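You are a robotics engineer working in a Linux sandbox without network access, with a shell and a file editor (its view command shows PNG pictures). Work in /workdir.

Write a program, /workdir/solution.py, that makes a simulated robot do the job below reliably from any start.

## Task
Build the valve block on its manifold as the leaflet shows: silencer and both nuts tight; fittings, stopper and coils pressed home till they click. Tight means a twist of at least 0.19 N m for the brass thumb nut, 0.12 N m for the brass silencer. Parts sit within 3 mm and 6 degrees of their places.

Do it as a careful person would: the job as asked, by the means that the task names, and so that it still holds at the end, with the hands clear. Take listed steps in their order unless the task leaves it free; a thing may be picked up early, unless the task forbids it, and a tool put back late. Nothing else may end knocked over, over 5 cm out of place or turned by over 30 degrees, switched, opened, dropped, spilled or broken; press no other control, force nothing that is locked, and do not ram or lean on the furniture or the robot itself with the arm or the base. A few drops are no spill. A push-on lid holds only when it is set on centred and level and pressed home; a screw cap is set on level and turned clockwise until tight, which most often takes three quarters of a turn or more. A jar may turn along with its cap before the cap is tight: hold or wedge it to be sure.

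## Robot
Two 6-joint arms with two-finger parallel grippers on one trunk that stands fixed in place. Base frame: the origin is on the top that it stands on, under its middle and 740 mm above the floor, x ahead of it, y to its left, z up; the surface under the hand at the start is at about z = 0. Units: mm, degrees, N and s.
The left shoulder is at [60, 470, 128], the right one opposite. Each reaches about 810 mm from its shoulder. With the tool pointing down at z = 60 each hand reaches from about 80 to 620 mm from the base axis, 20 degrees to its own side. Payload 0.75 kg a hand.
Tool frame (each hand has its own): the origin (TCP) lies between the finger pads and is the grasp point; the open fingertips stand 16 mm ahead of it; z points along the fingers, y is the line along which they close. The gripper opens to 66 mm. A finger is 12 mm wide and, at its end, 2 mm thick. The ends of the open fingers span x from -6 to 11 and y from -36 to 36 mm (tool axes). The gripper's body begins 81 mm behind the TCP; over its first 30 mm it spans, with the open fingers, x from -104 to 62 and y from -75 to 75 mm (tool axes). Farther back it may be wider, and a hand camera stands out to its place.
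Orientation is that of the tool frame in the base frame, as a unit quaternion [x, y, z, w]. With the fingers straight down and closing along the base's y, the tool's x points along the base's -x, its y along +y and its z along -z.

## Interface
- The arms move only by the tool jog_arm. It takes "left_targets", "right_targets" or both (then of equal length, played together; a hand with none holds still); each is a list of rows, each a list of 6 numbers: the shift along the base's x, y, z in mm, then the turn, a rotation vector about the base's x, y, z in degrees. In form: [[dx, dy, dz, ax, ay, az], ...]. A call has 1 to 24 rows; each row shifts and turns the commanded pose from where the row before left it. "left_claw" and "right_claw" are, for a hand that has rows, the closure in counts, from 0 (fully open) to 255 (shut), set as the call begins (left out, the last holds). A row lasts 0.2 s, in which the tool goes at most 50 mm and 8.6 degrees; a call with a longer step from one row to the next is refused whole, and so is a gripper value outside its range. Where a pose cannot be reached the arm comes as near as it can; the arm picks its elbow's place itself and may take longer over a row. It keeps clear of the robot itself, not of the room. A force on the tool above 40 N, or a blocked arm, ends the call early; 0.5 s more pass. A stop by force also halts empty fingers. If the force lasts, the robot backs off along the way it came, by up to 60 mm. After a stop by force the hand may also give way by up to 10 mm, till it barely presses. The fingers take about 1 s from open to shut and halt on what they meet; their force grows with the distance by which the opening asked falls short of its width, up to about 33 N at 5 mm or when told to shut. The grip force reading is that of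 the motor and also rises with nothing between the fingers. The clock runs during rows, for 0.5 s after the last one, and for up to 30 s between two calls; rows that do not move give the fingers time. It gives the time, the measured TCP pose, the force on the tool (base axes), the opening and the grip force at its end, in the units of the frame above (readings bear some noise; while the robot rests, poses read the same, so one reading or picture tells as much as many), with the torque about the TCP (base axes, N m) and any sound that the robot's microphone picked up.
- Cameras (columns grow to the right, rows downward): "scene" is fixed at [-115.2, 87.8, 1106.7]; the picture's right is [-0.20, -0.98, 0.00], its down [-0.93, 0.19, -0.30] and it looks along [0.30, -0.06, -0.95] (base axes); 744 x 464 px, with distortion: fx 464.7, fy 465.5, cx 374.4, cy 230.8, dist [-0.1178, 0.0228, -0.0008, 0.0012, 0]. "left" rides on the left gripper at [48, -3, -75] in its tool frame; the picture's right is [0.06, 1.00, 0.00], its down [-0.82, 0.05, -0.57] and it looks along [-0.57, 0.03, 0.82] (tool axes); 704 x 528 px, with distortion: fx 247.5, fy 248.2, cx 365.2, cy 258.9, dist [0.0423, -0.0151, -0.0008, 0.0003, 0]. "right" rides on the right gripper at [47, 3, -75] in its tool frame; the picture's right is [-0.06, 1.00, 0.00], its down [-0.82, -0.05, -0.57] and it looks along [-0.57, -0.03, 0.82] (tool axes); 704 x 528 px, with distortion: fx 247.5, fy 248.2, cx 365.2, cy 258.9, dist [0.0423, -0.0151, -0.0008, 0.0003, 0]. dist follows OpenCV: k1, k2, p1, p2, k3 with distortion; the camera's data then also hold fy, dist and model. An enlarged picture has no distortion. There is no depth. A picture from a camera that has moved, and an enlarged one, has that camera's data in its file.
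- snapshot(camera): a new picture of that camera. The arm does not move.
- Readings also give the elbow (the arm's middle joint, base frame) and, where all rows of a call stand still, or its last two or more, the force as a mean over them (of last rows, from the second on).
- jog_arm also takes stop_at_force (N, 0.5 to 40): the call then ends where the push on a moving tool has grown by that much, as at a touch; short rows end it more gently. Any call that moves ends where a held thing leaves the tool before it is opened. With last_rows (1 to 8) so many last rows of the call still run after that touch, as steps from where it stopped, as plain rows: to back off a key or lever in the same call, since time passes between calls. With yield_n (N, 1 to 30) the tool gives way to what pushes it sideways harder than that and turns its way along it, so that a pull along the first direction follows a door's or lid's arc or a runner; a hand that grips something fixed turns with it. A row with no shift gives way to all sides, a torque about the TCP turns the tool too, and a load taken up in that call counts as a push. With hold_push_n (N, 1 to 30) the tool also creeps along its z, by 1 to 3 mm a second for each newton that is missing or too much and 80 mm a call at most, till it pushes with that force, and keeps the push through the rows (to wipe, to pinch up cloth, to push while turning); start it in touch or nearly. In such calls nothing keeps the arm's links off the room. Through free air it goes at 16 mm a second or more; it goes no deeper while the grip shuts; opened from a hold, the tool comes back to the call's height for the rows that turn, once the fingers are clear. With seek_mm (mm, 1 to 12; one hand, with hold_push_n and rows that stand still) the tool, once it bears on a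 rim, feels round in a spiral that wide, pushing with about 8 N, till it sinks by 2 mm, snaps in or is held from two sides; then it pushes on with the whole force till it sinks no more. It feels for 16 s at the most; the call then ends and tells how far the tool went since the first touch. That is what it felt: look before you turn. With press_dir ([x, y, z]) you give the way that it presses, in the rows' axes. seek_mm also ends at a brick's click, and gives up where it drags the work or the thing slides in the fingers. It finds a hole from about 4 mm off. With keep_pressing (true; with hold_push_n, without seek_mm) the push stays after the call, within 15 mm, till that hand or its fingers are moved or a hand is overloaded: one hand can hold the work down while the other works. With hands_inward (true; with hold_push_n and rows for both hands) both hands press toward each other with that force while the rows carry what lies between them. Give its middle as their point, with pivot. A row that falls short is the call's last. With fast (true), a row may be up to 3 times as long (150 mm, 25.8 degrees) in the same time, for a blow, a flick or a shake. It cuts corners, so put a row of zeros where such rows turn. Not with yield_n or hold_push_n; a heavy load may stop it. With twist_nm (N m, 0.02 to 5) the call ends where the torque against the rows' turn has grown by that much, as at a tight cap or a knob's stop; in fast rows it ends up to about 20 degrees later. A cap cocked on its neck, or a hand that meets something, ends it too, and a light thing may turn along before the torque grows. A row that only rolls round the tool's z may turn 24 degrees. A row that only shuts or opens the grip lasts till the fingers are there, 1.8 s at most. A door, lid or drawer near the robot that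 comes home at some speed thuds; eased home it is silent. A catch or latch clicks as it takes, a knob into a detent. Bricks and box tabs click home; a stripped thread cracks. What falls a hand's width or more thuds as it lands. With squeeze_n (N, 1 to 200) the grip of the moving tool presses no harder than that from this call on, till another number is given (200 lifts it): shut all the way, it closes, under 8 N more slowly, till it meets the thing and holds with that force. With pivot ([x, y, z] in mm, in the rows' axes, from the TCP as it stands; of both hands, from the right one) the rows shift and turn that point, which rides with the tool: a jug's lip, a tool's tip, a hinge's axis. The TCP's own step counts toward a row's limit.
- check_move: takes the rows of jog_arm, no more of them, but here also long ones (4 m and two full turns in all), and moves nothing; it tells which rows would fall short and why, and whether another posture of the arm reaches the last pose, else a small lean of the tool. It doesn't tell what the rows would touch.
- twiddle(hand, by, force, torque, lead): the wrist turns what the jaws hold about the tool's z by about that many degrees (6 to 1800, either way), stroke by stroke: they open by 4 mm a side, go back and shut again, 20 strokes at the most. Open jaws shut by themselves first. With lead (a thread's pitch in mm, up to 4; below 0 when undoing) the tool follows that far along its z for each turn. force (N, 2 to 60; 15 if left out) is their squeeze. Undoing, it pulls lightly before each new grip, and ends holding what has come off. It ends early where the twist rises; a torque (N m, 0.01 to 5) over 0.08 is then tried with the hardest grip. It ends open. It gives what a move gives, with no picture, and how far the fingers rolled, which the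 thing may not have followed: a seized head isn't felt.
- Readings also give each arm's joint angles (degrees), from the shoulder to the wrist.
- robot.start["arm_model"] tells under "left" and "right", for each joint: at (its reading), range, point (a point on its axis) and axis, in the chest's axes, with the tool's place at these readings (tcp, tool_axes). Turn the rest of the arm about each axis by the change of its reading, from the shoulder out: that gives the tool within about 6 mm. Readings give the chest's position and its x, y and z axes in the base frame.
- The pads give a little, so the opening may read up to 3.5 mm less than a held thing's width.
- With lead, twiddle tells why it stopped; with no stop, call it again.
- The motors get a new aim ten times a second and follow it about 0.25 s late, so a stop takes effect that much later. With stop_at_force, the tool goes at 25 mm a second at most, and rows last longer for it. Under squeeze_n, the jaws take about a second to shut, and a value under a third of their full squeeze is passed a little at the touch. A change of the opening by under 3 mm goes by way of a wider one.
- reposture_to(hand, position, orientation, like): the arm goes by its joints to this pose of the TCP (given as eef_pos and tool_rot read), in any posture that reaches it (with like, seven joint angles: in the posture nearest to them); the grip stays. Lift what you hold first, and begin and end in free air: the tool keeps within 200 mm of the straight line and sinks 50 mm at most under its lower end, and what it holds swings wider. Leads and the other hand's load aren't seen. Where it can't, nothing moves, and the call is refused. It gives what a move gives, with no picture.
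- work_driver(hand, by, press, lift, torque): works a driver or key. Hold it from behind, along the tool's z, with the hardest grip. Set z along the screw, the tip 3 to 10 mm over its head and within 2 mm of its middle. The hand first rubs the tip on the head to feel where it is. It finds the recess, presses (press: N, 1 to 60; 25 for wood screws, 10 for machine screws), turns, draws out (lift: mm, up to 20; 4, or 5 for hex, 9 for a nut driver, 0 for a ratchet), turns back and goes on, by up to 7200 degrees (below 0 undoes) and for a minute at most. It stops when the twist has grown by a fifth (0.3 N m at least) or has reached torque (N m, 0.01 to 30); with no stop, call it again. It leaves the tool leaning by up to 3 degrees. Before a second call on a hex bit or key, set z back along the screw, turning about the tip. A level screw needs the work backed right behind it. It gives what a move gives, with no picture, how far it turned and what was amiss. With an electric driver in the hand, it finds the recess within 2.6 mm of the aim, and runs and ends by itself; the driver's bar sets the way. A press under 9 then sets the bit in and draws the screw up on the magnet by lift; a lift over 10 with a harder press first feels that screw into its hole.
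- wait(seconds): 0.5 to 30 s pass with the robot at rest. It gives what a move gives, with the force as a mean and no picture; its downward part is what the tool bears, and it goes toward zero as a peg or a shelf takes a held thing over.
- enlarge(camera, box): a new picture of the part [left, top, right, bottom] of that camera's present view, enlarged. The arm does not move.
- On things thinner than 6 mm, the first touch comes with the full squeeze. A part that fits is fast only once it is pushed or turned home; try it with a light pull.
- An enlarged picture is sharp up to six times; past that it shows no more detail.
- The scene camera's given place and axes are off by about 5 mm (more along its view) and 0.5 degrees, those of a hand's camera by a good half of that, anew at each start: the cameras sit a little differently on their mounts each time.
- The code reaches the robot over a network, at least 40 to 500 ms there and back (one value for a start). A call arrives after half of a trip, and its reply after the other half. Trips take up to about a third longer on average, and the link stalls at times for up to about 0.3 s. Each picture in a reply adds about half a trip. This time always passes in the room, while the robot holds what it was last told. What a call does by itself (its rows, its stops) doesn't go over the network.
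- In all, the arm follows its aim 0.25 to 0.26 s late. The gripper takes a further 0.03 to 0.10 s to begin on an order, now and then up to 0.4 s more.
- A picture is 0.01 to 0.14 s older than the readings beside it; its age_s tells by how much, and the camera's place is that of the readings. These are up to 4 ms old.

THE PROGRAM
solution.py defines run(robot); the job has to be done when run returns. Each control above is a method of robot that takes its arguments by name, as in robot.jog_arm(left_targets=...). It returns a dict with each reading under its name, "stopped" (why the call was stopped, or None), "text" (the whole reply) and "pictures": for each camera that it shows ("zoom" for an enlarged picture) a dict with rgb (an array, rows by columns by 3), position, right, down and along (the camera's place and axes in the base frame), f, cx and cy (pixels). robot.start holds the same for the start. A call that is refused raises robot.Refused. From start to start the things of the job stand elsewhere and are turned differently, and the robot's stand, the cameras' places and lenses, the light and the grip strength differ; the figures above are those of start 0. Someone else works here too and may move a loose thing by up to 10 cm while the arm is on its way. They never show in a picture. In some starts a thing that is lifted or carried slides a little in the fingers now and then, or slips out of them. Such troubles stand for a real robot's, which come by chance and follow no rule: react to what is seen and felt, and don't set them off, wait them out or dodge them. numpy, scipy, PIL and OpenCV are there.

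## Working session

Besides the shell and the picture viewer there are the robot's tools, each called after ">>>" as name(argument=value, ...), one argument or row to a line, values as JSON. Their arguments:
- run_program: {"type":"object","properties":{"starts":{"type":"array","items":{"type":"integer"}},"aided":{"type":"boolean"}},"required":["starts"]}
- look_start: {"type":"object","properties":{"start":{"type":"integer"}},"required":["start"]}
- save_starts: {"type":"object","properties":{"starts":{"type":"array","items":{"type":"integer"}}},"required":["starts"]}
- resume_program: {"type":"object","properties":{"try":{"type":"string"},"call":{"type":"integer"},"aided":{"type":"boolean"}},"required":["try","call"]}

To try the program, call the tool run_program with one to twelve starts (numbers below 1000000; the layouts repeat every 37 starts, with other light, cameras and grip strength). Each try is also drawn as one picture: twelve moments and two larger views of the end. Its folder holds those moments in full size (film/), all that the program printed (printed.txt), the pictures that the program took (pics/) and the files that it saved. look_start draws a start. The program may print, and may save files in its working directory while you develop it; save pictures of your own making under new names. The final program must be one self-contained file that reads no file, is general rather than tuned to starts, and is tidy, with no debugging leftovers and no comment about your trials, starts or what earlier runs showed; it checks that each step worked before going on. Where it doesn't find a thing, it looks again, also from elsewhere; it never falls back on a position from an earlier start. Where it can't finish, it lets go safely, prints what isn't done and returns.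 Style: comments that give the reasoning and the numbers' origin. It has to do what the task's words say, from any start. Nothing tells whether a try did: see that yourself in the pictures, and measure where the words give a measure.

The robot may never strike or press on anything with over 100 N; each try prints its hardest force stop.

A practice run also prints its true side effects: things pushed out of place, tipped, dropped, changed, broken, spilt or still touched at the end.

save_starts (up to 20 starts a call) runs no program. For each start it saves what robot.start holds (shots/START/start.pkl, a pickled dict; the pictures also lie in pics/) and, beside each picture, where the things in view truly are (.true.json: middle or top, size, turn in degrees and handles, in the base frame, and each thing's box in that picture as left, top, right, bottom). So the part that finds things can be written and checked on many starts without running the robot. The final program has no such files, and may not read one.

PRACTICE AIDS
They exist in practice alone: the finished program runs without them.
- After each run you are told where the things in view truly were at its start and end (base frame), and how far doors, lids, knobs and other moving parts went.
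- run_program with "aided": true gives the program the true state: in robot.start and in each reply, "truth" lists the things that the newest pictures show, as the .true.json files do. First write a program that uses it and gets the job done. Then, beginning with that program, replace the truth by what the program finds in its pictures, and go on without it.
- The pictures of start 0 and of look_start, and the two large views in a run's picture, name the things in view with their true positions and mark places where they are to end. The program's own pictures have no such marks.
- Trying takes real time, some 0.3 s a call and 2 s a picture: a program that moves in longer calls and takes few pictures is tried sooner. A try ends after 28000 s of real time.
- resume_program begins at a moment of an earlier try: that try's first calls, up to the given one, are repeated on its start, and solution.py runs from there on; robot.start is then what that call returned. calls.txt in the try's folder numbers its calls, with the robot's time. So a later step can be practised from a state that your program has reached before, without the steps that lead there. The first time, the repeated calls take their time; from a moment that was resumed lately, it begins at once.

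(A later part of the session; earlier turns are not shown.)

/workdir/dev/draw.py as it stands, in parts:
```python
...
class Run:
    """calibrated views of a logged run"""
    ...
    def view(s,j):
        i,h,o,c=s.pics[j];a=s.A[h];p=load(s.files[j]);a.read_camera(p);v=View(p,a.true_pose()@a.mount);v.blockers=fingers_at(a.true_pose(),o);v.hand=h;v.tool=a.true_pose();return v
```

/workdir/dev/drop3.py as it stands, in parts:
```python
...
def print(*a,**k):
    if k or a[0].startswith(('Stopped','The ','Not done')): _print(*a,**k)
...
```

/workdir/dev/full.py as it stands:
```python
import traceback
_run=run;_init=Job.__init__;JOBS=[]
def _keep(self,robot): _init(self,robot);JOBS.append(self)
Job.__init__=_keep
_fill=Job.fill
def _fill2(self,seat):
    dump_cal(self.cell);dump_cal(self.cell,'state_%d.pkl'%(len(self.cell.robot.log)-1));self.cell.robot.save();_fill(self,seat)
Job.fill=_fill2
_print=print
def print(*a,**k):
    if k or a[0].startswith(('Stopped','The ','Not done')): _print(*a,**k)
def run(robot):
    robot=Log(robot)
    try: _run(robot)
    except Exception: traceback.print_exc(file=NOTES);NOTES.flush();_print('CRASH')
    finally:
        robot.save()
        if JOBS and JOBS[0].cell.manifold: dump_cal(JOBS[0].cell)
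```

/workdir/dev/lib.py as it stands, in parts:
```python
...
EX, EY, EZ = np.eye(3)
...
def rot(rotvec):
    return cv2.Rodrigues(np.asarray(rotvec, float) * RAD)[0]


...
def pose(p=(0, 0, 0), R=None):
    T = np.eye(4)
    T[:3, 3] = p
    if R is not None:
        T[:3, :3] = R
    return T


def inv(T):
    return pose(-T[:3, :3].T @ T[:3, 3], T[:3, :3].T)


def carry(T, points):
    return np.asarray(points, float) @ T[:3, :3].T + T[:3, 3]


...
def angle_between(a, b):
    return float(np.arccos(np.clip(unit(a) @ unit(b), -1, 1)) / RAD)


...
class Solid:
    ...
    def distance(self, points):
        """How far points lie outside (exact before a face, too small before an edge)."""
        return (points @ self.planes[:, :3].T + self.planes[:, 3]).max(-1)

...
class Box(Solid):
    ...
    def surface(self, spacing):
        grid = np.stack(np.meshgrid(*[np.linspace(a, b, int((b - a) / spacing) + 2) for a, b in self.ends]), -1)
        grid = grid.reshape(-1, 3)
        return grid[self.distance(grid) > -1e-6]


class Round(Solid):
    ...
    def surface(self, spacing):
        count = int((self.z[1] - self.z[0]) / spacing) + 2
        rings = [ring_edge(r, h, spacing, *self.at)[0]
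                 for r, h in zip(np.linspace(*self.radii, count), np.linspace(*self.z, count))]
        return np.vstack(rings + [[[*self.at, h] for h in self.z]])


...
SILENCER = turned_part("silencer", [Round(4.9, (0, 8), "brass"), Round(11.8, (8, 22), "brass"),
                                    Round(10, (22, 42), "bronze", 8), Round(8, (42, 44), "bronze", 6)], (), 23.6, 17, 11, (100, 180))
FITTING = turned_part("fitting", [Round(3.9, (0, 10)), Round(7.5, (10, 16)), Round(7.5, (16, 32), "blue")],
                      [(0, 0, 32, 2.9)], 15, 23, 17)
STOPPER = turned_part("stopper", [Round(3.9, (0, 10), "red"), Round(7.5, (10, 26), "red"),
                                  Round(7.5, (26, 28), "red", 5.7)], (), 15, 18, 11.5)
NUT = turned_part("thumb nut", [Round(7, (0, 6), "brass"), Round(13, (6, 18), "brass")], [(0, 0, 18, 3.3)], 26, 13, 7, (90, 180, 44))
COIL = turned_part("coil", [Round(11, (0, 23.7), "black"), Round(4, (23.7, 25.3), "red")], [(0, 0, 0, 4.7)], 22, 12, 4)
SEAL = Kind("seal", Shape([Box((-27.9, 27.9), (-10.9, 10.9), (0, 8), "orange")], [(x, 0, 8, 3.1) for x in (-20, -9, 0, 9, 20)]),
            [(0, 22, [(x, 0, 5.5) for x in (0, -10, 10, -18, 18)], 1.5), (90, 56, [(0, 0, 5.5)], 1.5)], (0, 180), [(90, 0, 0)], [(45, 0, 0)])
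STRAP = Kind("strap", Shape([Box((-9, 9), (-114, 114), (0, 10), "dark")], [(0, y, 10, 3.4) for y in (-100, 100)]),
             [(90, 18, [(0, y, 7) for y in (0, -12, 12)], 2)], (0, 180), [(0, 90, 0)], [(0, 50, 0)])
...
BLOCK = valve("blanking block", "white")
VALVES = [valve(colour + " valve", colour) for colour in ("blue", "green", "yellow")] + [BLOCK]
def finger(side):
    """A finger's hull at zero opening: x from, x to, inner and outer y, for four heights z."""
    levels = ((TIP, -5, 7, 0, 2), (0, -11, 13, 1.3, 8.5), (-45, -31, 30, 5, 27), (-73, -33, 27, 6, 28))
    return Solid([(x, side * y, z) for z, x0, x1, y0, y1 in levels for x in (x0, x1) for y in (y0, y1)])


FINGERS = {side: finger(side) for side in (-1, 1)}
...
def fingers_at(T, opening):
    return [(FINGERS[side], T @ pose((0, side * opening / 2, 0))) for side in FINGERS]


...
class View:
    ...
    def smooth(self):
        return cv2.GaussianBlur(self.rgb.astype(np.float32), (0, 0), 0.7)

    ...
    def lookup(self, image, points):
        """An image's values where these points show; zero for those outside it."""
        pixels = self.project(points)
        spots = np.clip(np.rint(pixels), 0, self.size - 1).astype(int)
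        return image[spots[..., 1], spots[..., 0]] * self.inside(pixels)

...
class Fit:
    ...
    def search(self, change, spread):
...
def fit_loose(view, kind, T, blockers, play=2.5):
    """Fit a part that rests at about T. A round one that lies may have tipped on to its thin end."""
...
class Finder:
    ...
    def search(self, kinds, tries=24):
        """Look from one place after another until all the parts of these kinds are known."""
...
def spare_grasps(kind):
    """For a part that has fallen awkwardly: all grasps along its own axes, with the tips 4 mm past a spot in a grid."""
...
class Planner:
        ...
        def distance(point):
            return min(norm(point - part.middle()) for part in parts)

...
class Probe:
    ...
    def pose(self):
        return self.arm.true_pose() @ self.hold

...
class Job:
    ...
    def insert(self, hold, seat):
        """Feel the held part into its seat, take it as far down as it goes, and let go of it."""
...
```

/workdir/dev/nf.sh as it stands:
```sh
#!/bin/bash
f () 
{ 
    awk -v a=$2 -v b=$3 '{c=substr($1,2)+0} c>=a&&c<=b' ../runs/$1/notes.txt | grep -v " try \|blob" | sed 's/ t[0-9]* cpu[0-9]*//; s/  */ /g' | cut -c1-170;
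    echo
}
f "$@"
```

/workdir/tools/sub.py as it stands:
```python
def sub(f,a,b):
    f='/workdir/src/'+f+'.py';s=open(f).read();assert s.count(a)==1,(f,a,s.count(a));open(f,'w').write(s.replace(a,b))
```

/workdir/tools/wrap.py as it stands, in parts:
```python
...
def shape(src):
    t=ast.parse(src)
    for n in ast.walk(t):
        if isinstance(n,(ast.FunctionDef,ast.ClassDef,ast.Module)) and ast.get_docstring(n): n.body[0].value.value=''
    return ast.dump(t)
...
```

View /tmp/a.png

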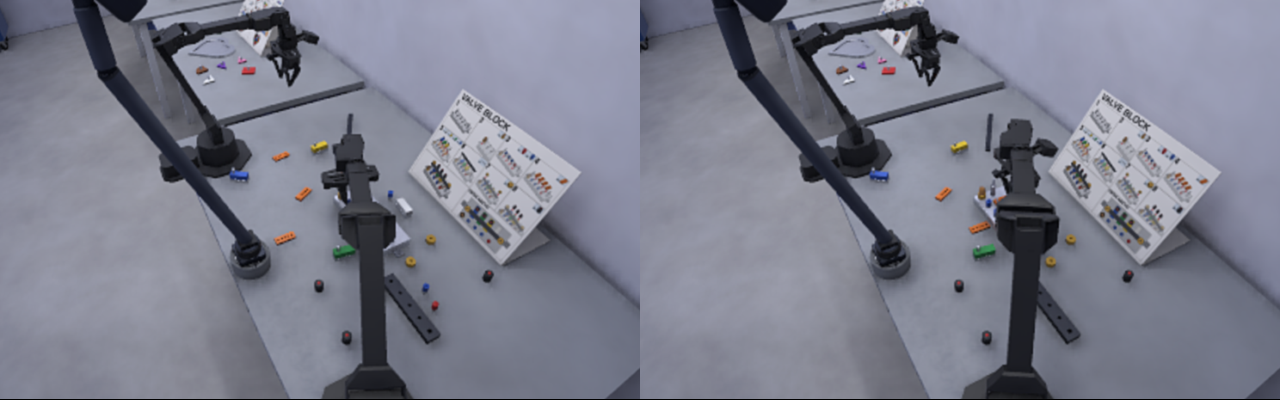

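```bash
cd /workdir/dev && grep -h -B1 "to be made out" ../runs/*/notes.txt | grep pinpoint | sed 's/ t[0-9]* cpu[0-9]*//; s/  */ /g' | cut -c1-90 | awk '{print}' | head -60; cat replay.py | head -60; cat draw.py | head -60
```

```text
# replay.py run [v]: run the finder again on a try's pictures
from draw import *
import sys,time
STOCK={SILENCER:1,FITTING:3,STOPPER:1,SEAL:4,STRAP:1,NUT:2,COIL:3,RACK:1,**{v:1 for v in VALVES}}
def short(v):
    if isinstance(v,np.ndarray) and v.shape==(4,4): return '@(%.0f %.0f %.0f h%.0f t%.0f)'%(*v[:3,3],heading(v[:3,0] if abs(v[2,2])>.7 else v[:3,2]),angle_between(v[:3,2],EZ))
    return '%.2f'%v if isinstance(v,(float,np.floating)) else str(v)
def replay(name,verbose=False):
    R=Run(name);c=Cell(R);c.arms=[R.A['left'],R.A['right']];c.manifold=Thing('manifold',MANIFOLD,R.M);c.things.append(c.manifold)
    now=[0];c.note=lambda *a:print('  c%d'%now[0],*map(short,a)) if verbose or a[0]=='leaflet' else None
    first=int([l for l in open(R.d+'notes.txt') if 'leaflet' in l][-1].split()[0][1:]);ov=[]
    for h in ('left','right'):
        j=min(j for j,p in enumerate(R.pics) if p[1]==h);v=R.view(j);ov.append((R.A[h],R.A[h].q,v))
    w=Thing('w',STAND,np.eye(4));c.things.append(w);c.find_leaflet(ov,w);f=Finder(c,STOCK);t=time.process_time();n=0
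    starts=[j for j,p in enumerate(R.pics) if p[0]>first and R.log[p[0]-1][0]=='jog_arm']+[len(R.pics)];done=None
    for j,e in zip(starts,starts[1:]):
        vs=[R.view(k) for k in range(j,e)];v=vs[0];a=R.A[v.hand];o=c.other(a);now[0]=R.pics[j][0]
        o.read([r for _,_,r in R.log[:now[0]] if 'left_opening' in r][-1]);z=[0]
        def look(arm,points=None):
            if points is None: return v
            z[0]+=1;m=points.mean(0);return max([w for w in vs if w is v or w.inside(w.project(m+(points-m)*.55)).all()],key=lambda w:w.focal[0])
        c.look=look;old=set(f.loose());f.observe(a);n+=z[0]
        if old-set(f.loose()): print('  c%d lost'%now[0],[(p.name,short(p.T)) for p in old-set(f.loose())])
        if done is None and all(f.missing(k)<=0 for k in STOCK): done=starts.index(j)+1
    print(name,'views',len(starts)-1,'done',done,'zooms',n,'cpu %.0f'%(time.process_time()-t),{k.name:f.missing(k) for k in STOCK if f.missing(k)},
          'odd',[(p.name,short(p.T)) for p in f.loose() if p.T[2,2]<.9 or p.T[2,3]>3 or f.missing(p.kind)<0])
    return c,f,R
if __name__=='__main__':
    for n in sys.argv[1].split(','): replay(n,len(sys.argv)>2)
from lib import *
import json,pickle,glob
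np.set_printoptions(suppress=True,linewidth=200,precision=2)
def load(f):
    p=json.load(open(f[:-4]+'.json')); p['rgb']=cv2.imread(f)[...,::-1].copy(); return p
def overlay(im,view,shape,T,col=(0,255,0),s=1,blockers=()):
    pts,_=shape.edges(carry(inv(T),view.T[:3,3]),3/view.scale_at(carry(T,shape.middle)))
    W=carry(T,pts);W=W[~view.hidden(W,list(view.blockers)+list(blockers),0)]
    for u,v in view.project(W):
        if 0<=u<view.size[0] and 0<=v<view.size[1]: cv2.circle(im,(int(((u+.5)*s-.5)*16),int(((v+.5)*s-.5)*16)),8,col,-1,cv2.LINE_AA,4)
    return im
def save(im,f='/tmp/m.png'): cv2.imwrite(f,im[...,::-1])
def grid(ims,cols):
    H=max(i.shape[0] for i in ims);W=max(i.shape[1] for i in ims);m=np.zeros((H*(-(-len(ims)//cols)),W*cols,3),np.uint8)
    for k,i in enumerate(ims): m[k//cols*H:k//cols*H+i.shape[0],k%cols*W:k%cols*W+i.shape[1]]=i
    return m
class Run:
    """calibrated views of a logged run"""
    def __init__(s,d):
        s.d=d='/workdir/runs/'+d+'/';s.log=pickle.load(open(d+'log.pkl','rb'));s.start=s.log[0][2]
        for h in ('left','right'): s.start['pictures'][h]['rgb']=np.zeros((528,704,3),np.uint8)
        s.cal=pickle.load(open(d+'cal.pkl','rb'));s.M=s.cal['M'];s.A={h:Arm(s,h) for h in ('left','right')}
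        for h,a in s.A.items(): a.offset,a.mount=s.cal['arms'][h]
        s.pics=[];last=s.start
        for i,(n,k,r) in enumerate(s.log):
            if 'left_opening' in r: last=r
            if n in('snapshot','enlarge') and k['camera']!='scene': s.pics.append((i,k['camera'],last[k['camera']+'_opening'],list(r['pictures'])[0]))
        fs=sorted((f for f in glob.glob(d+'pics/*.png') if '/000_' not in f and 'scene' not in f),key=lambda f:int(f.split('/')[-1].split('_')[0]))
        s.files=fs
    def view(s,j):
        i,h,o,c=s.pics[j];a=s.A[h];p=load(s.files[j]);a.read_camera(p);v=View(p,a.true_pose()@a.mount);v.blockers=fingers_at(a.true_pose(),o);v.hand=h;v.tool=a.true_pose();return v
```

```bash
cd /workdir/dev && python3 - <<'E'
import sys;sys.path.insert(0,'/workdir/tools')
from sub import sub
sub('f_find','''        return fits[np.argmax(dots if max(dots) > 0.1 else slants)]
''','''        return fits[np.argmax(dots) if max(dots) > 0.1 else np.argmin(slants)]  # a dot that does not show faces away
''')
E
cat lib.py | head -20
python3 - <<'E'
import glob,re
rows=[]
for f in sorted(glob.glob('/workdir/runs/*/notes.txt')):
    if f.split('/')[3][:3]<'026': continue
    L=[l for l in open(f) if ' try ' not in l and ' blob ' not in l]
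    for k,l in enumerate(L):
        m=re.search(r'pinpoint ([a-z ]+?) (-?[\d.]+) (-?[\d.]+) (@\(.*?\))',l)
        if m and float(m[2])+float(m[3])<1.1 and 'block' not in m[1]:
            print(f.split('/')[3],l.split()[0],m[1],m[2],m[3],m[4],'->',' '.join(L[k+1].split()[3:])[:70])
E
```

```text
"""Builds the valve block on its manifold.

1. Each hand's camera looks at the manifold from several sides. That gives the manifold's place and
   the errors of the joints' readings and of the cameras' mounts (Cell.calibrate).
2. The hands' cameras search the table, and know the parts by their colours and edges (Finder).
3. For each seat, in the leaflet's order, a hand and a grasp are chosen that suit both the part and
   the seat. Where none does, the part is first set down at a better spot (Planner).
4. The part is measured again in the fingers, felt into its seat (Probe), and pressed till it clicks
   or screwed down till the fingers slip (Wrench). A last look must show it at its full depth.

A step that fails raises Trouble. The hand then puts down what it holds, and the seat is begun anew
from what the cameras show; so a part that was moved, has slid or has fallen is found and taken again.
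"""

import collections
import functools
import itertools
import re

import cv2
028_start33 c477 blue valve 0.35 0.44 @(339.8 125.5 29.5 h161 t91) -> TROUBLE no blue valve is to be made out at its place
028_start35 c513 green valve 0.27 -0.36 @(354.4 57.2 26.5 h-132 t89) -> TROUBLE no green valve is to be made out at its place
028_start36 c266 seal 0.47 0.54 @(221.9 49.2 -0.5 h19 t0) -> TROUBLE the seal does not lie as it seemed to
030_start10 c858 coil 0.67 0.01 @(307.9 1.6 85.8 h-22 t113) -> TROUBLE the fingers stopped 6 mm from their place at the coil
030_start10 c892 coil 0.62 -0.40 @(307.5 1.2 86.4 h-21 t112) -> gripped coil [-0.45 0.67 -1.34] 20.90 27.20
030_start11 c646 strap 0.93 0.09 @(329.5 36.2 71.2 h4 t89) -> gripped strap [-0.23 1.33 -1.81] 9.50 33.10
030_start13 c824 thumb nut 0.24 0.57 @(541.1 18.2 12.4 h-101 t84) -> TROUBLE no thumb nut is to be made out at its place
030_start13 c854 thumb nut 0.00 0.00 @(352.2 77.3 78.7 h-61 t0) -> TROUBLE no thumb nut is to be made out at its place
030_start13 c883 thumb nut 0.00 0.00 @(352.1 77.4 78.8 h-36 t0) -> TROUBLE no thumb nut is to be made out at its place
030_start13 c912 thumb nut 0.00 0.00 @(352.0 77.4 78.6 h-35 t1) -> TROUBLE no thumb nut is to be made out at its place
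030_start13 c940 thumb nut 0.00 0.00 @(352.0 77.4 78.9 h-7 t1) -> TROUBLE no thumb nut is to be made out at its place
030_start13 c972 thumb nut 0.58 -0.00 @(352.3 76.8 103.1 h-141 t179) -> gripped thumb nut [ 1.35 -0.37 0.31] 25.00 30.10
030_start13 c996 thumb nut 0.44 0.36 @(238.2 159.0 14.6 h-148 t96) -> TROUBLE the thumb nut does not lie as it seemed to
030_start14 c280 fitting 0.67 0.38 @(168.3 129.7 8.2 h60 t92) -> gripped fitting [-0.08 1.09 -1.58] 31.10 32.90
030_start5 c603 strap 0.29 0.13 @(492.1 162.6 0.7 h3 t0) -> TROUBLE no strap is to be made out at its place
030_start5 c696 thumb nut 0.22 0.77 @(481.2 -181.2 11.8 h-27 t93) -> TROUBLE no thumb nut is to be made out at its place
030_start9 c1034 thumb nut 0.00 -0.00 @(352.4 -24.3 78.6 h5 t0) -> TROUBLE no thumb nut is to be made out at its place
030_start9 c1157 thumb nut 0.00 -0.00 @(352.4 -24.3 78.4 h-114 t0) -> TROUBLE no thumb nut is to be made out at its place
030_start9 c1273 thumb nut 0.00 -0.00 @(352.4 -24.3 78.6 h1 t0) -> TROUBLE no thumb nut is to be made out at its place
030_start9 c1395 thumb nut 0.00 -0.00 @(352.4 -24.3 78.7 h-87 t0) -> TROUBLE no thumb nut is to be made out at its place
030_start9 c1519 thumb nut 0.00 -0.00 @(352.4 -24.3 78.6 h-39 t1) -> TROUBLE no thumb nut is to be made out at its place
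030_start9 c1644 thumb nut 0.00 -0.00 @(352.3 -24.4 78.7 h41 t1) -> TROUBLE no thumb nut is to be made out at its place
030_start9 c1770 thumb nut 0.00 -0.00 @(352.4 -24.3 78.7 h59 t1) -> TROUBLE no thumb nut is to be made out at its place
033_start304 c444 yellow valve 0.68 0.39 @(309.7 19.3 40.3 h0 t43) -> gripped yellow valve [-0.5 0.56 -0.01] 55.30 29.20
034_start303 c197 stopper 0.06 0.00 @(315.7 68.1 0.6 h-0 t0) -> TROUBLE no stopper is to be made out at its place
042_start321 c293 fitting 0.49 0.46 @(296.2 -505.8 30.2 h180 t179) -> TROUBLE no fitting is to be made out at its place
042_start321 c329 fitting 0.48 0.47 @(296.3 -505.7 29.9 h180 t179) -> TROUBLE no fitting is to be made out at its place
042_start321 c387 fitting 0.43 0.50 @(296.4 -505.8 29.9 h180 t179) -> TROUBLE no fitting is to be made out at its place
042_start321 c476 fitting 0.49 0.53 @(296.6 -505.9 30.0 h180 t180) -> gripped fitting [-0.62 -0.41 0.65] 14.50 29.70
042_start326 c330 fitting 0.61 0.27 @(479.2 -120.4 28.6 h-62 t143) -> gripped fitting [ 0.62 0.77 -1.53] 6.70 21.50
042_start326 c1065 coil 0.69 0.15 @(28.0 -44.7 11.6 h-51 t91) -> TROUBLE no coil is to be made out at its place
042_start326 c1177 coil 0.62 0.24 @(29.9 -46.3 9.2 h-53 t84) -> TROUBLE no coil is to be made out at its place
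042_start326 c1460 coil 0.14 0.56 @(41.5 -46.7 -2.9 h-151 t45) -> TROUBLE the coil does not lie as it seemed to
042_start326 c1476 coil 0.66 0.22 @(28.1 -44.8 11.0 h-51 t90) -> TROUBLE no coil is to be made out at its place
042_start326 c1534 coil 0.20 0.53 @(33.4 -44.4 -1.3 h-69 t58) -> TROUBLE the coil does not lie as it seemed to
042_start326 c1722 coil 0.29 0.47 @(29.0 -62.4 7.2 h37 t90) -> TROUBLE no coil is to be made out at its place
```

```bash
cd /workdir && python3 tools/build.py dev/full.py >/dev/null; cat tools/build.py | head -50; cd dev; cat > coil1.py <<'E'
from draw import *
import re,sys
out=[]
for f in sorted(glob.glob('/workdir/runs/04[0-2]_*/notes.txt')+glob.glob('/workdir/runs/039_*/notes.txt')):
    name=f.split('/')[3];R=None
    for l in open(f):
        m=re.search(r'^c(\d+).*pinpoint coil (-?[\d.]+) (-?[\d.]+) @\((\S+) (\S+) (\S+) h(\S+) t(\S+)\)',l)
        if not m: continue
        R=R or Run(name);c=int(m[1]);x,y,z,h,t=map(float,m.groups()[3:])
        j=max(j for j,p in enumerate(R.pics) if p[0]<=c);v=R.view(j)
        T=pose((x,y,z),rot(EZ*h)@rot(EY*t)) if t>30 else pose((x,y,z))
        fit=fit_loose(v,COIL,T,[])
        red = v.smooth[..., 0] > 1.4 * v.smooth[..., 1:].max(-1) + 5
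        dot=v.lookup(red, carry(fit.T, COIL.shape.solids[1].surface(0.8))).mean()
        flip=angle_between(fit.T[:3,2],T[:3,2])>90
        out.append(dot if not flip else np.nan)
        if flip or dot<0.7: print(name,c,'t%.0f'%t,'was',m[2],'now %.2f'%fit.support,'dot %.2f'%dot,'FLIPPED' if flip else '')
print(len(out),np.nanpercentile(out,[0,5,25,50]))
E
python3 coil1.py
```

```text
import glob,sys,re
src=''.join(open(f).read() for f in sorted(glob.glob('/workdir/src/*.py')))
open('/workdir/dev/lib.py','w').write(src)
if len(sys.argv)>1 and sys.argv[1]=='final':
    out=''.join(l for l in src.splitlines(True) if not l.rstrip().endswith('# note') and not re.match(r'\s*(self\.)?(cell\.)?note\(',l))
    sys.path.insert(0,'/workdir/tools');import wrap;out=wrap.wrap(out);compile(out,'s','exec');open('/workdir/solution.py','w').write(out)
elif len(sys.argv)>1: open('/workdir/solution.py','w').write(src+'\n\n'+open('/workdir/dev/devtools.py').read()+'\n\n'+open(sys.argv[1]).read())
039_start210 975 t0 was 0.75 now 0.75 dot 0.67 
039_start211 952 t0 was 0.83 now 0.82 dot 0.70 
039_start211 997 t0 was 0.71 now 0.73 dot 0.62 
039_start211 1018 t0 was 0.74 now 0.74 dot 0.63 
039_start212 1089 t0 was 0.77 now 0.76 dot 0.59 
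039_start213 1006 t1 was 0.74 now 0.73 dot 0.68 
039_start215 969 t0 was 0.80 now 0.80 dot 0.67 
039_start215 999 t0 was 0.78 now 0.77 dot 0.69 
039_start216 1128 t0 was 0.79 now 0.79 dot 0.59 
039_start216 1150 t0 was 0.83 now 0.83 dot 0.61 
039_start218 854 t0 was 0.74 now 0.77 dot 0.64 
039_start218 873 t0 was 0.82 now 0.81 dot 0.67 
039_start219 1006 t0 was 0.76 now 0.76 dot 0.63 
039_start219 1030 t0 was 0.80 now 0.80 dot 0.68 
039_start220 942 t0 was 0.84 now 0.83 dot 0.67 
039_start221 1113 t0 was 0.74 now 0.74 dot 0.66 
039_start221 1145 t0 was 0.81 now 0.81 dot 0.63 
040_start222 988 t0 was 0.83 now 0.84 dot 0.67 
040_start223 1057 t0 was 0.77 now 0.77 dot 0.67 
040_start224 1170 t0 was 0.77 now 0.78 dot 0.69 
040_start224 1214 t0 was 0.82 now 0.82 dot 0.69 
040_start225 1180 t0 was 0.73 now 0.72 dot 0.66 
040_start227 1102 t0 was 0.78 now 0.78 dot 0.66 
040_start228 962 t0 was 0.84 now 0.84 dot 0.67 
040_start229 941 t0 was 0.83 now 0.83 dot 0.70 
040_start230 938 t0 was 0.80 now 0.79 dot 0.67 
040_start232 1038 t0 was 0.83 now 0.83 dot 0.66 
040_start232 1106 t0 was 0.82 now 0.81 dot 0.63 
040_start233 964 t0 was 0.74 now 0.76 dot 0.68 
042_start320 763 t0 was 0.80 now 0.80 dot 0.68 
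042_start320 779 t0 was 0.80 now 0.80 dot 0.67 
042_start320 814 t0 was 0.75 now 0.95 dot 0.00 FLIPPED
042_start320 945 t0 was 0.75 now 0.95 dot 0.00 FLIPPED
042_start320 1071 t0 was 0.77 now 0.93 dot 0.00 FLIPPED
042_start320 1236 t0 was 0.73 now 0.94 dot 0.00 FLIPPED
042_start320 1371 t0 was 0.76 now 0.93 dot 0.00 FLIPPED
042_start320 1496 t0 was 0.75 now 0.94 dot 0.00 FLIPPED
042_start321 960 t0 was 0.75 now 0.76 dot 0.68 
042_start321 1058 t91 was 0.57 now 0.56 dot 0.58 
042_start321 1123 t90 was 0.57 now 0.78 dot 0.00 FLIPPED
042_start321 1142 t90 was 0.75 now 0.90 dot 0.00 FLIPPED
042_start321 1161 t0 was 0.75 now 0.93 dot 0.00 FLIPPED
042_start321 1312 t0 was 0.67 now 0.81 dot 0.00 FLIPPED
042_start321 1480 t0 was 0.64 now 0.81 dot 0.00 FLIPPED
042_start321 1637 t0 was 0.67 now 0.82 dot 0.00 FLIPPED
042_start321 1750 t0 was 0.67 now 0.82 dot 0.00 FLIPPED
042_start322 693 t0 was 0.80 now 0.81 dot 0.68 
042_start322 734 t0 was 0.79 now 0.79 dot 0.63 
042_start323 829 t0 was 0.80 now 0.80 dot 0.66 
042_start323 902 t0 was 0.83 now 0.83 dot 0.69 
042_start324 838 t0 was 0.81 now 0.81 dot 0.65 
042_start324 882 t0 was 0.66 now 0.60 dot 0.69 
042_start324 1020 t0 was 0.68 now 0.86 dot 0.00 FLIPPED
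042_start324 1026 t0 was 0.63 now 0.78 dot 0.00 FLIPPED
042_start324 1161 t86 was 0.73 now 0.72 dot 0.16 
042_start324 1188 t89 was 0.74 now 0.77 dot 0.27 
042_start325 917 t0 was 0.81 now 0.81 dot 0.63 
042_start326 889 t0 was 0.76 now 0.77 dot 0.64 
042_start326 922 t0 was 0.76 now 0.76 dot 0.65 
042_start326 966 t91 was 0.72 now 0.80 dot 0.00 FLIPPED
042_start326 1065 t91 was 0.69 now 0.80 dot 0.00 FLIPPED
042_start326 1177 t84 was 0.62 now 0.73 dot 0.00 FLIPPED
042_start326 1460 t45 was 0.14 now 0.30 dot 0.00 FLIPPED
042_start326 1476 t90 was 0.66 now 0.74 dot 0.00 FLIPPED
042_start326 1534 t58 was 0.20 now 0.25 dot 0.00 FLIPPED
042_start326 1722 t90 was 0.29 now 0.30 dot 0.00 
042_start327 1046 t0 was 0.80 now 0.80 dot 0.67 
042_start327 1071 t93 was 0.65 now 0.67 dot 0.46 
042_start327 1123 t0 was 0.67 now 0.86 dot 0.00 FLIPPED
042_start327 1131 t0 was 0.66 now 0.73 dot 0.00 FLIPPED
042_start327 1285 t0 was 0.72 now 0.91 dot 0.00 FLIPPED
042_start327 1446 t0 was 0.73 now 0.91 dot 0.00 FLIPPED
042_start327 1597 t0 was 0.75 now 0.93 dot 0.00 FLIPPED
042_start327 1751 t0 was 0.74 now 0.93 dot 0.00 FLIPPED
042_start327 1910 t0 was 0.74 now 0.93 dot 0.00 FLIPPED
151 [0.   0.59 0.67 0.71]
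```

```bash
cd /workdir && grep -n "dots if\|argmax(dots\|dots)" bak/src_*/f_find.py | cut -c1-200; python3 - <<'E'
import sys;sys.path.insert(0,'/workdir/tools')
from sub import sub
sub('f_find','''            elif fit.support + max(likeness, 0.55 * (part.kind is BLOCK)) < 1.0:
''','''            elif fit.support + max(likeness, 0.4 * (part.kind is BLOCK)) < 0.85:  # shade or its own base may hide its colour
''')
sub('g_plan','''                # The pads must meet the part where it is widest, and near their tips.
                if depth < 22 and all(solid.distance(carry(inv(T), shape.skin)).min() > 0 for solid, T in fingers_at(G, high - low + 0.8)):
''','''                # The pads must meet the part where it is widest, and near their tips; beside a thin pin, also if they come 2 mm too deep.
                fingers = fingers_at(G @ pose(EZ * 2 * thin), high - low + 0.8)
                if depth < 22 and all(solid.distance(carry(inv(T), shape.skin)).min() > 0 for solid, T in fingers):
''')
sub('g_plan','''20 * (high - low < 9)))''','''20 * thin))''')
sub('g_plan','''        for spot, low, high in zip(spots, lows, highs):
''','''        for spot, low, high, thin in zip(spots, lows, highs, highs - lows < 9):
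''')
E
cd dev; python3 - <<'E'
from lib import *
for k in (STOPPER,FITTING,SEAL,VALVES[0],NUT,COIL,SILENCER):
    g=spare_grasps(k);print(k.name,len(g),sorted({(round(x.lean),round(x.width)) for x in g if x.width<9}))
E
cd ..; python3 tools/build.py; cd dev; python3 - <<'E'
from lib import *
for k in (STOPPER,FITTING,SEAL,VALVES[0],NUT,COIL,SILENCER):
    g=spare_grasps(k);print(k.name,len(g),sorted({(round(x.lean),round(x.width)) for x in g if x.width<9}))
E
timeout 500 python3 replay.py 040_start222,040_start223,040_start224,040_start225 2>&1 | cut -c1-250 | grep -v lost
```

```text
bak/src_031/f_find.py:196:        return fits[np.argmax(dots if max(dots) > 0.1 else slants)]
bak/src_033/f_find.py:205:        return fits[np.argmax(dots if max(dots) > 0.1 else slants)]
bak/src_034/f_find.py:205:        return fits[np.argmax(dots if max(dots) > 0.1 else slants)]
bak/src_035/f_find.py:205:        return fits[np.argmax(dots if max(dots) > 0.1 else slants)]
bak/src_039/f_find.py:208:        return fits[np.argmax(dots if max(dots) > 0.1 else slants)]
stopper 380 [(110, 8), (120, 8), (130, 8), (140, 8), (150, 8), (160, 8), (170, 8), (180, 8)]
fitting 228 [(110, 8), (120, 8), (130, 8), (140, 8), (150, 8), (160, 8), (170, 8), (180, 8)]
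seal 1320 [(90, 8)]
blue valve 1721 [(0, 9), (10, 9), (20, 9), (30, 9), (40, 9), (50, 9), (60, 9), (70, 9), (80, 9), (90, 9), (100, 9)]
thumb nut 385 []
coil 420 []
silencer 288 []
stopper 362 [(120, 8), (130, 8), (140, 8), (150, 8), (160, 8), (170, 8), (180, 8)]
fitting 210 [(120, 8), (130, 8), (140, 8), (150, 8), (160, 8), (170, 8), (180, 8)]
seal 1320 [(90, 8)]
blue valve 1700 [(0, 9), (10, 9), (20, 9), (30, 9), (40, 9), (50, 9), (60, 9), (70, 9), (80, 9), (90, 9)]
thumb nut 385 []
coil 420 []
silencer 288 []
  c0 leaflet 1.00 103 [np.float64(1.0), np.float64(1.0)] @(556 97 10 h-1 t29)
040_start222 views 101 done 5 zooms 60 cpu 108 {'strap': 1, 'thumb nut': 2, 'coil': 1, 'yellow valve': 1} odd [('silencer', '@(313 183 23 h0 t0)'), ('fitting', '@(314 144 16 h-0 t0)'), ('fitting', '@(314 102 16 h0 t0)'), ('fitting', '@(314 59 16 h0 t
  c0 leaflet 1.00 92 [np.float64(1.0), np.float64(1.0)] @(504 -74 8 h4 t30)
040_start223 views 95 done 8 zooms 46 cpu 105 {'fitting': -1, 'stopper': -1, 'thumb nut': 2, 'coil': 2, 'yellow valve': 1, 'blanking block': 1} odd [('silencer', '@(263 35 21 h0 t0)'), ('fitting', '@(264 -4 16 h-0 t0)'), ('fitting', '@(264 -46 16 h-0
  c0 leaflet 1.00 83 [np.float64(1.0), np.float64(1.0)] @(511 -28 7 h4 t30)
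040_start224 views 93 done 6 zooms 41 cpu 114 {'stopper': -1, 'thumb nut': 2, 'coil': 1, 'yellow valve': 1, 'blanking block': 1} odd [('silencer', '@(267 81 22 h-0 t0)'), ('fitting', '@(266 42 16 h0 t0)'), ('fitting', '@(266 0 16 h0 t0)'), ('fitting'
  c0 leaflet 1.00 105 [np.float64(1.0), np.float64(1.0)] @(509 -34 9 h0 t30)
040_start225 views 93 done 4 zooms 36 cpu 105 {'thumb nut': 1, 'coil': 1, 'yellow valve': 1, 'blanking block': 1} odd [('silencer', '@(261 35 20 h-0 t0)'), ('fitting', '@(261 -4 15 h0 t0)'), ('fitting', '@(261 -46 15 h-0 t0)'), ('fitting', '@(261 -88
```

```bash
cd /workdir && python3 - <<'E'
import sys;sys.path.insert(0,'/workdir/tools')
from sub import sub
sub('g_plan','''                # The pads must meet the part where it is widest, and near their tips; beside a thin pin, also if they come 2 mm too deep.
                fingers = fingers_at(G @ pose(EZ * 2 * thin), high - low + 0.8)
                if depth < 22 and all(solid.distance(carry(inv(T), shape.skin)).min() > 0 for solid, T in fingers):
''','''                # The pads must meet the part where it is widest and near their tips, which may come 1.5 mm too deep.
                fingers = fingers_at(G, high - low + 0.8)
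                tips = np.vstack([carry(T, finger.corners[:4] + EZ * 1.5) for finger, T in fingers])
                if (depth < 22 and all(finger.distance(carry(inv(T), shape.skin)).min() > 0 for finger, T in fingers)
                        and all(solid.distance(tips).min() > 0 for solid in shape.solids)):
''')
sub('g_plan','''20 * thin))''','''20 * (high - low < 9)))''')
sub('g_plan','''        for spot, low, high, thin in zip(spots, lows, highs, highs - lows < 9):
''','''        for spot, low, high in zip(spots, lows, highs):
''')
E
python3 tools/build.py; cd dev; python3 - <<'E'
from lib import *
print(FINGERS[1].corners[:4])
for k in (STOPPER,FITTING,SEAL,VALVES[0],BLOCK,NUT,COIL,SILENCER,STRAP):
    g=spare_grasps(k);print(k.name,len(g),sorted({(round(x.lean),round(x.width)) for x in g if x.width<9}))
E
cat ../tools/res2.sh ../tools/res.sh; cat res.py; ls ../runs/042_start325/*.pkl | head -40
```

```text
[[-5.  0. 16.]
 [-5.  2. 16.]
 [ 7.  0. 16.]
 [ 7.  2. 16.]]
stopper 352 [(110, 8), (160, 8), (170, 8), (180, 8)]
fitting 200 [(110, 8), (160, 8), (170, 8), (180, 8)]
seal 1320 [(90, 8)]
blue valve 1631 [(0, 9), (10, 9), (20, 9), (30, 9), (40, 9), (50, 9), (60, 9), (70, 9), (80, 9), (90, 9), (100, 9)]
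blanking block 1936 []
thumb nut 360 []
coil 420 []
silencer 231 []
strap 1040 []
#!/bin/bash
# res2.sh RUN_startN STATE NSEATS x,y,z : as res.sh, with the loose part of the next seat's kind nearest to x,y,z(old place) lost, fallen at $5
cat > /workdir/dev/res.py <<X
exec(open('/workdir/dev/restore.py').read())
def run(robot):
  try:
    robot,job=restore(robot,'$1','state_$2.pkl')
    todo=[s for s in job.seats if not s.done][:$3];kind=todo[0].kind
    for s in job.seats: s.thread=s.thread and None if 0 else s.thread
    p=min(job.finder.loose(kind),key=lambda p:norm(p.middle()-vec($4)));p.T=shifted(p.T,vec($5)-p.middle());job.finder.lose(p)
    _f=Job.finish
    def fin(self,seat,arm):
        if seat.thread: self.inspect(seat,arm);seat.done=True
        else: _f(self,seat,arm)
    Job.finish=fin
    for seat in todo:
        dump_cal(job.cell);job.fill(seat)
  except Exception:
    import traceback;traceback.print_exc(file=NOTES);NOTES.flush()
  robot.save();dump_cal(job.cell)
X
cd /workdir && python3 tools/build.py dev/res.py
#!/bin/bash
# res.sh RUN_startN STATE NSEATS : build a program that goes on from a dumped state
cat > /workdir/dev/res.py <<X
exec(open('/workdir/dev/restore.py').read())
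def run(robot):
  try:
    robot,job=restore(robot,'$1','state_$2.pkl')
    for seat in [s for s in job.seats if not s.done][:$3]:
        dump_cal(job.cell);job.fill(seat)
  except Exception:
    import traceback;traceback.print_exc(file=NOTES);NOTES.flush()
  robot.save();dump_cal(job.cell)
X
cd /workdir && python3 tools/build.py dev/res.py
exec(open('/workdir/dev/restore.py').read())
def run(robot):
  try:
    robot,job=restore(robot,'034_start303','state_560.pkl')
    todo=[s for s in job.seats if not s.done][:1];kind=todo[0].kind
    for s in job.seats: s.thread=s.thread and None if 0 else s.thread
    p=min(job.finder.loose(kind),key=lambda p:norm(p.middle()-vec(272,163,13)));p.T=shifted(p.T,vec(262,138,11)-p.middle());job.finder.lose(p)
    _f=Job.finish
    def fin(self,seat,arm):
        if seat.thread: self.inspect(seat,arm);seat.done=True
        else: _f(self,seat,arm)
    Job.finish=fin
    for seat in todo:
        dump_cal(job.cell);job.fill(seat)
  except Exception:
    import traceback;traceback.print_exc(file=NOTES);NOTES.flush()
  robot.save();dump_cal(job.cell)
../runs/042_start325/cal.pkl
../runs/042_start325/log.pkl
../runs/042_start325/state_142.pkl
../runs/042_start325/state_203.pkl
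../runs/042_start325/state_228.pkl
../runs/042_start325/state_301.pkl
../runs/042_start325/state_418.pkl
../runs/042_start325/state_455.pkl
../runs/042_start325/state_510.pkl
../runs/042_start325/state_564.pkl
../runs/042_start325/state_611.pkl
../runs/042_start325/state_642.pkl
../runs/042_start325/state_663.pkl
../runs/042_start325/state_684.pkl
../runs/042_start325/state_724.pkl
../runs/042_start325/state_771.pkl
../runs/042_start325/state_792.pkl
../runs/042_start325/state_80.pkl
../runs/042_start325/state_867.pkl
../runs/042_start325/state_914.pkl
../runs/042_start325/state_943.pkl
../runs/042_start325/study_176.pkl
../runs/042_start325/study_319.pkl
../runs/042_start325/study_340.pkl
../runs/042_start325/study_361.pkl
../runs/042_start325/study_392.pkl
../runs/042_start325/study_884.pkl
```

```bash
cd /workdir/dev && ./nf.sh 042_start325 301 312 | cut -c1-150; sed -n 309,314p ../runs/042_start325/calls.txt | cut -c1-150; ls ../runs/042_start320/state* ../runs/042_start326/state* | tr '\n' ' '; ./nf.sh 042_start326 940 975 | cut -c1-150; cat restore.py
```

```text
c301 sight 0.84 298 [ 0.92 0.14 -0.7 0.12 -0.66 -0.09]
c301 height fitting 3 0.81 140 0.00 [ 0.01 0.35 0.28 0.4 0.51 -0. ]
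c301 == stopper stopper @(353.4 -296.8 -2.2 h0 t0) right lean 0.00 w 15 cost 4.94 home
c304 pinpoint stopper 0.81 0.96 @(353.5 -298.3 -1.8 h0 t0) [ 0.05 -1.49 0.46 -0.18 0.08 -0. ]
c307 gripped stopper [0.65 0.14 0.21] 13.50 33.20
c309 DROP stopper @(-34.2 -91.9 103.1 h42 t0)
c311 TROUBLE the stopper slipped out of the fingers

309 488.1 s jog_arm
310 489.9 s jog_arm
311 491.0 s jog_arm
312 492.5 s jog_arm
313 494.3 s jog_arm
314 495.8 s jog_arm
../runs/042_start320/state_131.pkl ../runs/042_start320/state_172.pkl ../runs/042_start320/state_252.pkl ../runs/042_start320/state_310.pkl ../runs/042_start320/state_395.pkl ../runs/042_start320/state_422.pkl ../runs/042_start320/state_466.pkl ../runs/042_start320/state_501.pkl ../runs/042_start320/state_542.pkl ../runs/042_start320/state_565.pkl ../runs/042_start320/state_587.pkl ../runs/042_start320/state_606.pkl ../runs/042_start320/state_639.pkl ../runs/042_start320/state_665.pkl ../runs/042_start320/state_706.pkl ../runs/042_start320/state_72.pkl ../runs/042_start320/state_729.pkl ../runs/042_start320/state_759.pkl ../runs/042_start320/state_795.pkl ../runs/042_start326/state_101.pkl ../runs/042_start326/state_154.pkl ../runs/042_start326/state_199.pkl ../runs/042_start326/state_274.pkl ../runs/042_start326/state_387.pkl ../runs/042_start326/state_466.pkl ../runs/042_start326/state_531.pkl ../runs/042_start326/state_583.pkl ../runs/042_start326/state_666.pkl ../runs/042_start326/state_707.pkl ../runs/042_start326/state_727.pkl ../runs/042_start326/state_748.pkl ../runs/042_start326/state_778.pkl ../runs/042_start326/state_802.pkl ../runs/042_start326/state_824.pkl ../runs/042_start326/state_850.pkl ../runs/042_start326/state_882.pkl ../runs/042_start326/state_939.pkl ../runs/042_start326/state_963.pkl c943 pinpoint coil 0.65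 0.57 @(188.0 -63.9 -0.2 h-0 t1) [-1.98 -0.81 0.43 -0.1 0.53 0. ]
c946 gripped coil [-0.36 -0.68 -0.72] 20.90 20.90
c949 in hand coil 0.75 174 [ 0.3 -0.32 -0.79 -0.32 0.82 0.21] 20.90
c949 sight 1.00 23 [-0.42 -0. -0.22 -0.01 0.01 0.03]
c949 sight 0.85 181 [-0.62 -0.39 -0.2 0.01 0.06 0.07]
c953 centred [ 0.36 1.16 24.41 0.13 -0.17 -0.07]
c955 felt True [-0.58 -1.36 7.8 -1.26 0.68 -0.2 ] tool [ 0.61 -1.34 -0.13] 0 [ 0.2 0.9 15. ]
c956 sunk [-0.27 -0.99 0.89 -0.06 0.12 -0.19]
c957 in hand coil 0.61 297 [ 0.03 0.07 -0.17 -0.03 -0.05 0.02] 20.90
c957 before release [-0.31 -0.87 1.07 -0.02 0.03 -0.18]
c958 pressed True [-0.41 -1.02 0.03 0.11 0.15 -0.25] snap
c963 sight 1.00 23 [-0.36 -0.39 -0.54 -0.04 0.02 0.04]
c963 sight 0.90 99 [-0.49 -0.43 -0.52 -0.05 -0.01 -0.2 ]
c963 height coil 2 0.87 193 0.00 [ 0. -0.12 -0.47 0.1 1.49 0. ]
c963 == coil 3 coil @(70.1 -161.2 10.8 h-21 t91) right lean 55.00 w 22 cost 62.07 @(380.0 -90.0 0.0 h90 t0)
c966 pinpoint coil 0.72 0.73 @(70.2 -161.3 11.4 h-21 t91) [ 0.22 -0.05 0.62 0. -0.16 0.08]
c969 gripped coil [-1.45 -0.15 0.39] 20.50 20.90
c971 DROP coil @(-28.6 -86.6 154.1 h80 t40)
c973 TROUBLE the coil slipped out of the fingers

def restore(robot,run,file):
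    """a Job as it stood in an earlier run"""
    d='/workdir/runs/'+run+'/';first=pickle.load(open(d+'log.pkl','rb'))[0][2];st=pickle.load(open(d+file,'rb'))
    for h in ('left','right'): first['pictures'][h]['rgb']=np.zeros((528,704,3),np.uint8)
    robot.start=first;robot=Log(robot);job=Job(robot);c=job.cell
    r=robot.wait(seconds=0.5)
    for a in c.arms:
        a.offset,a.mount=st['arms'][a.hand];a.read(r);a.find_aim();a.set_claw(a.opening)
    kinds={k.name:k for k in job.finder.stock};fixed={'manifold':MANIFOLD,'leaflet':STAND,"leaflet's foot":STAND_FOOT}
    for n,T in st['things']:
        if n in kinds: c.things.append(Part(kinds[n],T,2.))
        elif n in fixed: c.things.append(Thing(n,fixed[n],T))
        if n=='manifold': c.manifold=c.things[-1]
    for s in job.seats:
        for p in job.finder.loose(s.kind):
            if norm(p.T[:3,3]-job.place_of(s)[:3,3])<8 and not s.part: p.seat,s.part=s,p;s.done=s.fast=True
    job.finder.doubt*=.05
    return robot,job
```

```bash
cd /workdir && tools/res2.sh 042_start325 301 1 353,-298,14 327,-212,100
```

```text
(no output)
```

>>> resume_program(
  try="042_start325",
  call=314,
  aided=true,
)

```text
start 325: the program ran to its end; ended at 652 s after 95 calls; force stops 0; side effects: none; picture: runs/043_start325/film.png
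truly, at the start (base frame, mm): orange seal plate middle [241.0, 245.0, 4.0], turned 158.0 degrees; orange seal plate middle [108.0, 5.0, 4.0], turned 4.0 degrees; orange seal plate middle [353.0, 241.0, 4.0], turned -60.0 degrees; orange seal plate middle [198.0, -148.0, 4.0], turned 155.0 degrees; blue valve middle [77.0, 136.0, 23.0], turned -157.0 degrees; green valve middle [445.0, -78.0, 23.0], turned -121.0 degrees; yellow valve middle [201.0, -13.0, 23.0], turned 31.0 degrees; white blanking block middle [333.0, 166.0, 14.0], turned -59.0 degrees; clamping strap middle [464.0, 186.0, 5.0], turned -112.0 degrees; black coil middle [515.0, -137.0, 13.0], turned -91.0 degrees; black coil middle [362.0, -549.0, 13.0], turned 0.0 degrees; black coil middle [534.0, -428.0, 13.0], turned -10.0 degrees; brass thumb nut middle [458.0, -141.0, 9.0], turned -26.0 degrees; brass thumb nut middle [401.0, -277.0, 9.0], turned -19.0 degrees; blue air fitting middle [399.0, -491.0, 16.0], turned 157.0 degrees; blue air fitting middle [374.0, -388.0, 16.0], turned 97.0 degrees
truly, at the end (base frame, mm): orange seal plate middle [241.0, 245.0, 4.0], turned 158.0 degrees; orange seal plate middle [108.0, 5.0, 4.0], turned 4.0 degrees; orange seal plate middle [353.0, 241.0, 4.0], turned -60.0 degrees; orange seal plate middle [198.0, -148.0, 4.0], turned 155.0 degrees; blue valve middle [77.0, 136.0, 23.0], turned -157.0 degrees; green valve middle [445.0, -78.0, 23.0], turned -121.0 degrees; yellow valve middle [201.0, -13.0, 23.0], turned 31.0 degrees; white blanking block middle [333.0, 166.0, 14.0], turned -59.0 degrees; clamping strap middle [464.0, 186.0, 5.0], turned -112.0 degrees; black coil middle [515.0, -137.0, 13.0], turned -91.0 degrees; black coil middle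 [362.0, -549.0, 13.0], turned 0.0 degrees; black coil middle [534.0, -428.0, 13.0], turned -10.0 degrees; brass thumb nut middle [458.0, -141.0, 9.0], turned -26.0 degrees; brass thumb nut middle [360.0, -327.0, 9.0], turned -101.0 degrees; blue air fitting middle [313.0, -57.0, 32.0], turned -128.0 degrees; blue air fitting middle [313.0, -141.0, 32.0], turned -152.0 degrees
```

```bash
cd /workdir/dev && ./nf.sh 043_start325 0 100 | grep -v "sight\|centred" | cut -c1-170; tools=1; cd /workdir && tools/res2.sh 042_start326 963 1 70,-161,11 232,-107,150
```

```text
c13 study stopper 4 1.71 1.59 0.72 276 @(328.7 -250.4 28.0 h-91 t179)
c13 == stopper stopper @(328.7 -250.4 28.0 h-91 t179) right lean 170.00 w 14.82 cost 453.40 @(230.0 -210.0 28.0 h-30 t180)
c17 pinpoint stopper 0.85 0.83 @(327.8 -249.7 27.8 h-91 t179) [ 0.71 1.09 -0.29 0.68 0.06 -0. ]
c20 gripped stopper [-1.56 0.05 0.57] 13.50 33.30
c24 in hand stopper 0.74 180 [-0.66 0.04 -0.03 0.35 0.28 0.14] 13.40
c29 set down stopper [ 0.02 -0.49 -0.11 -0.3 0.39 0.39]
c33 == stopper stopper @(230.0 -210.4 28.0 h-30 t180) right lean 140.00 w 15 cost 125.99 @(152.1 -217.0 7.4 h150 t90)
c36 pinpoint stopper 0.89 0.95 @(229.9 -209.7 27.7 h-30 t180) [ 0.36 -0.48 -0.31 0.14 0.32 -0. ]
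c39 gripped stopper [ 0.48 -0.34 1.22] 13.30 32.60
c44 in hand stopper 0.76 294 [ 0.52 0.09 -0.47 -0.23 0.16 -0.42] 13.30
c49 set down stopper [ 0.14 -1.3 2.09 -0.22 0.85 -0.22]
c53 == stopper stopper @(152.3 -218.3 7.4 h150 t90) right lean 55.00 w 15 cost 57.05 @(470.0 -210.0 0.0 h90 t0)
c58 pinpoint stopper 0.67 0.96 @(147.0 -223.2 7.4 h149 t90) [ 2.11 6.59 -0.11 -0. 0.24 -1.18]
c61 gripped stopper [-1.31 -0.38 -0.4 ] 13.90 32.80
c65 in hand stopper 0.75 303 [ 0.41 0.11 -0.52 -0.3 0.15 0.95] 13.90
c70 set down stopper [-0.61 -1.76 -0.59 -0.6 0.42 -0.02]
c74 == stopper stopper @(469.4 -211.7 0.0 h90 t0) right lean 0.00 w 15 cost 4.94 home
c77 pinpoint stopper 0.75 0.95 @(469.9 -211.0 -1.6 h90 t0) [ 0.83 -0.59 -1.63 0.03 0.2 0. ]
c80 gripped stopper [-0.18 -0.35 -0.38] 13.80 32.80
c83 in hand stopper 0.59 138 [ 0.27 0.01 -1.3 0.87 0.88 -0.02] 13.80
c87 felt True [-0.61 -0.65 2.09 -1.09 0.52 0.63] tool [ 0.89 -0.01 -0. ] 1 [ 0. -0.2 7.3] [-0.6 -0.7 2.1]
c87 sunk [-0.61 -0.65 2.09 -1.09 0.52 0.63]
c88 in hand stopper 0.69 192 [-0.17 0.01 0.18 -0.44 -0.89 0.01] 13.80
c88 before release [ 0.38 0.13 2.01 -0.1 0.14 0.63]
c90 pressed True [ 0.22 0.48 -0.39 -0. 0.05 0.64] snap
c95 height stopper 0.78 119 0.00 [-0.18 0.12 -1.03 -0.65 1.73 -0. ]
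```

>>> resume_program(
  try="042_start326",
  call=976,
  aided=true,
)

```text
start 326: the program ran to its end; ended at 1670 s after 104 calls; force stops 0; side effects: valve coil2 is still touched; picture: runs/044_start326/film.png
truly, at the start (base frame, mm): orange seal plate middle [137.0, 101.0, 4.0], turned -119.0 degrees; orange seal plate middle [355.0, -33.0, 4.0], turned -3.0 degrees; orange seal plate middle [262.0, 166.0, 4.0], turned -52.0 degrees; orange seal plate middle [96.0, 280.0, 4.0], turned -97.0 degrees; blue valve middle [188.0, 202.0, 23.0], turned 110.0 degrees; green valve middle [104.0, 161.0, 23.0], turned -73.0 degrees; yellow valve middle [-6.0, 122.0, 23.0], turned -17.0 degrees; white blanking block middle [529.0, 212.0, 14.0], turned -54.0 degrees; clamping strap middle [359.0, 243.0, 5.0], turned 101.0 degrees; black coil middle [184.0, -65.0, 13.0], turned 71.0 degrees; black coil middle [305.0, -189.0, 13.0], turned 175.0 degrees; black coil middle [68.0, -252.0, 13.0], turned 103.0 degrees; brass thumb nut middle [4.0, -253.0, 9.0], turned 106.0 degrees; brass thumb nut middle [76.0, -324.0, 9.0], turned 80.0 degrees; blue air fitting middle [408.0, -102.0, 16.0], turned -101.0 degrees; blue air fitting middle [277.0, -386.0, 16.0], turned -84.0 degrees
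truly, at the end (base frame, mm): orange seal plate middle [261.0, 43.0, 30.0], turned 91.0 degrees; orange seal plate middle [261.0, 1.0, 30.0], turned -89.0 degrees; orange seal plate middle [261.0, -41.0, 30.0], turned -90.0 degrees; orange seal plate middle [261.0, -83.0, 30.0], turned -89.0 degrees; blue valve middle [261.0, 43.0, 57.0], turned -90.0 degrees; green valve middle [261.0, 1.0, 57.0], turned -90.0 degrees; yellow valve middle [261.0, -41.0, 57.0], turned -90.0 degrees; white blanking block middle [261.0, -83.0, 48.0], turned -90.0 degrees; clamping strap middle [249.0, -19.0, 67.0], turned 90.0 degrees; black coil middle [277.0, 1.0, 75.0], turned 73.0 degrees; black coil middle [277.0, 43.0, 75.0], turned -108.0 degrees; black coil middle [31.0, -54.0, 11.0], turned 37.0 degrees; brass thumb nut middle [249.0, 80.0, 87.0], turned 77.0 degrees; brass thumb nut middle [249.0, -120.0, 87.0], turned 68.0 degrees; blue air fitting middle [213.0, -41.0, 32.0], turned 140.0 degrees; blue air fitting middle [213.0, 43.0, 32.0], turned -25.0 degrees
Trying the coil 3 again: the coil does not lie as it seemed to.
Trying the coil 3 again: the right arm was stopped: the pose is out of its reach.
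```

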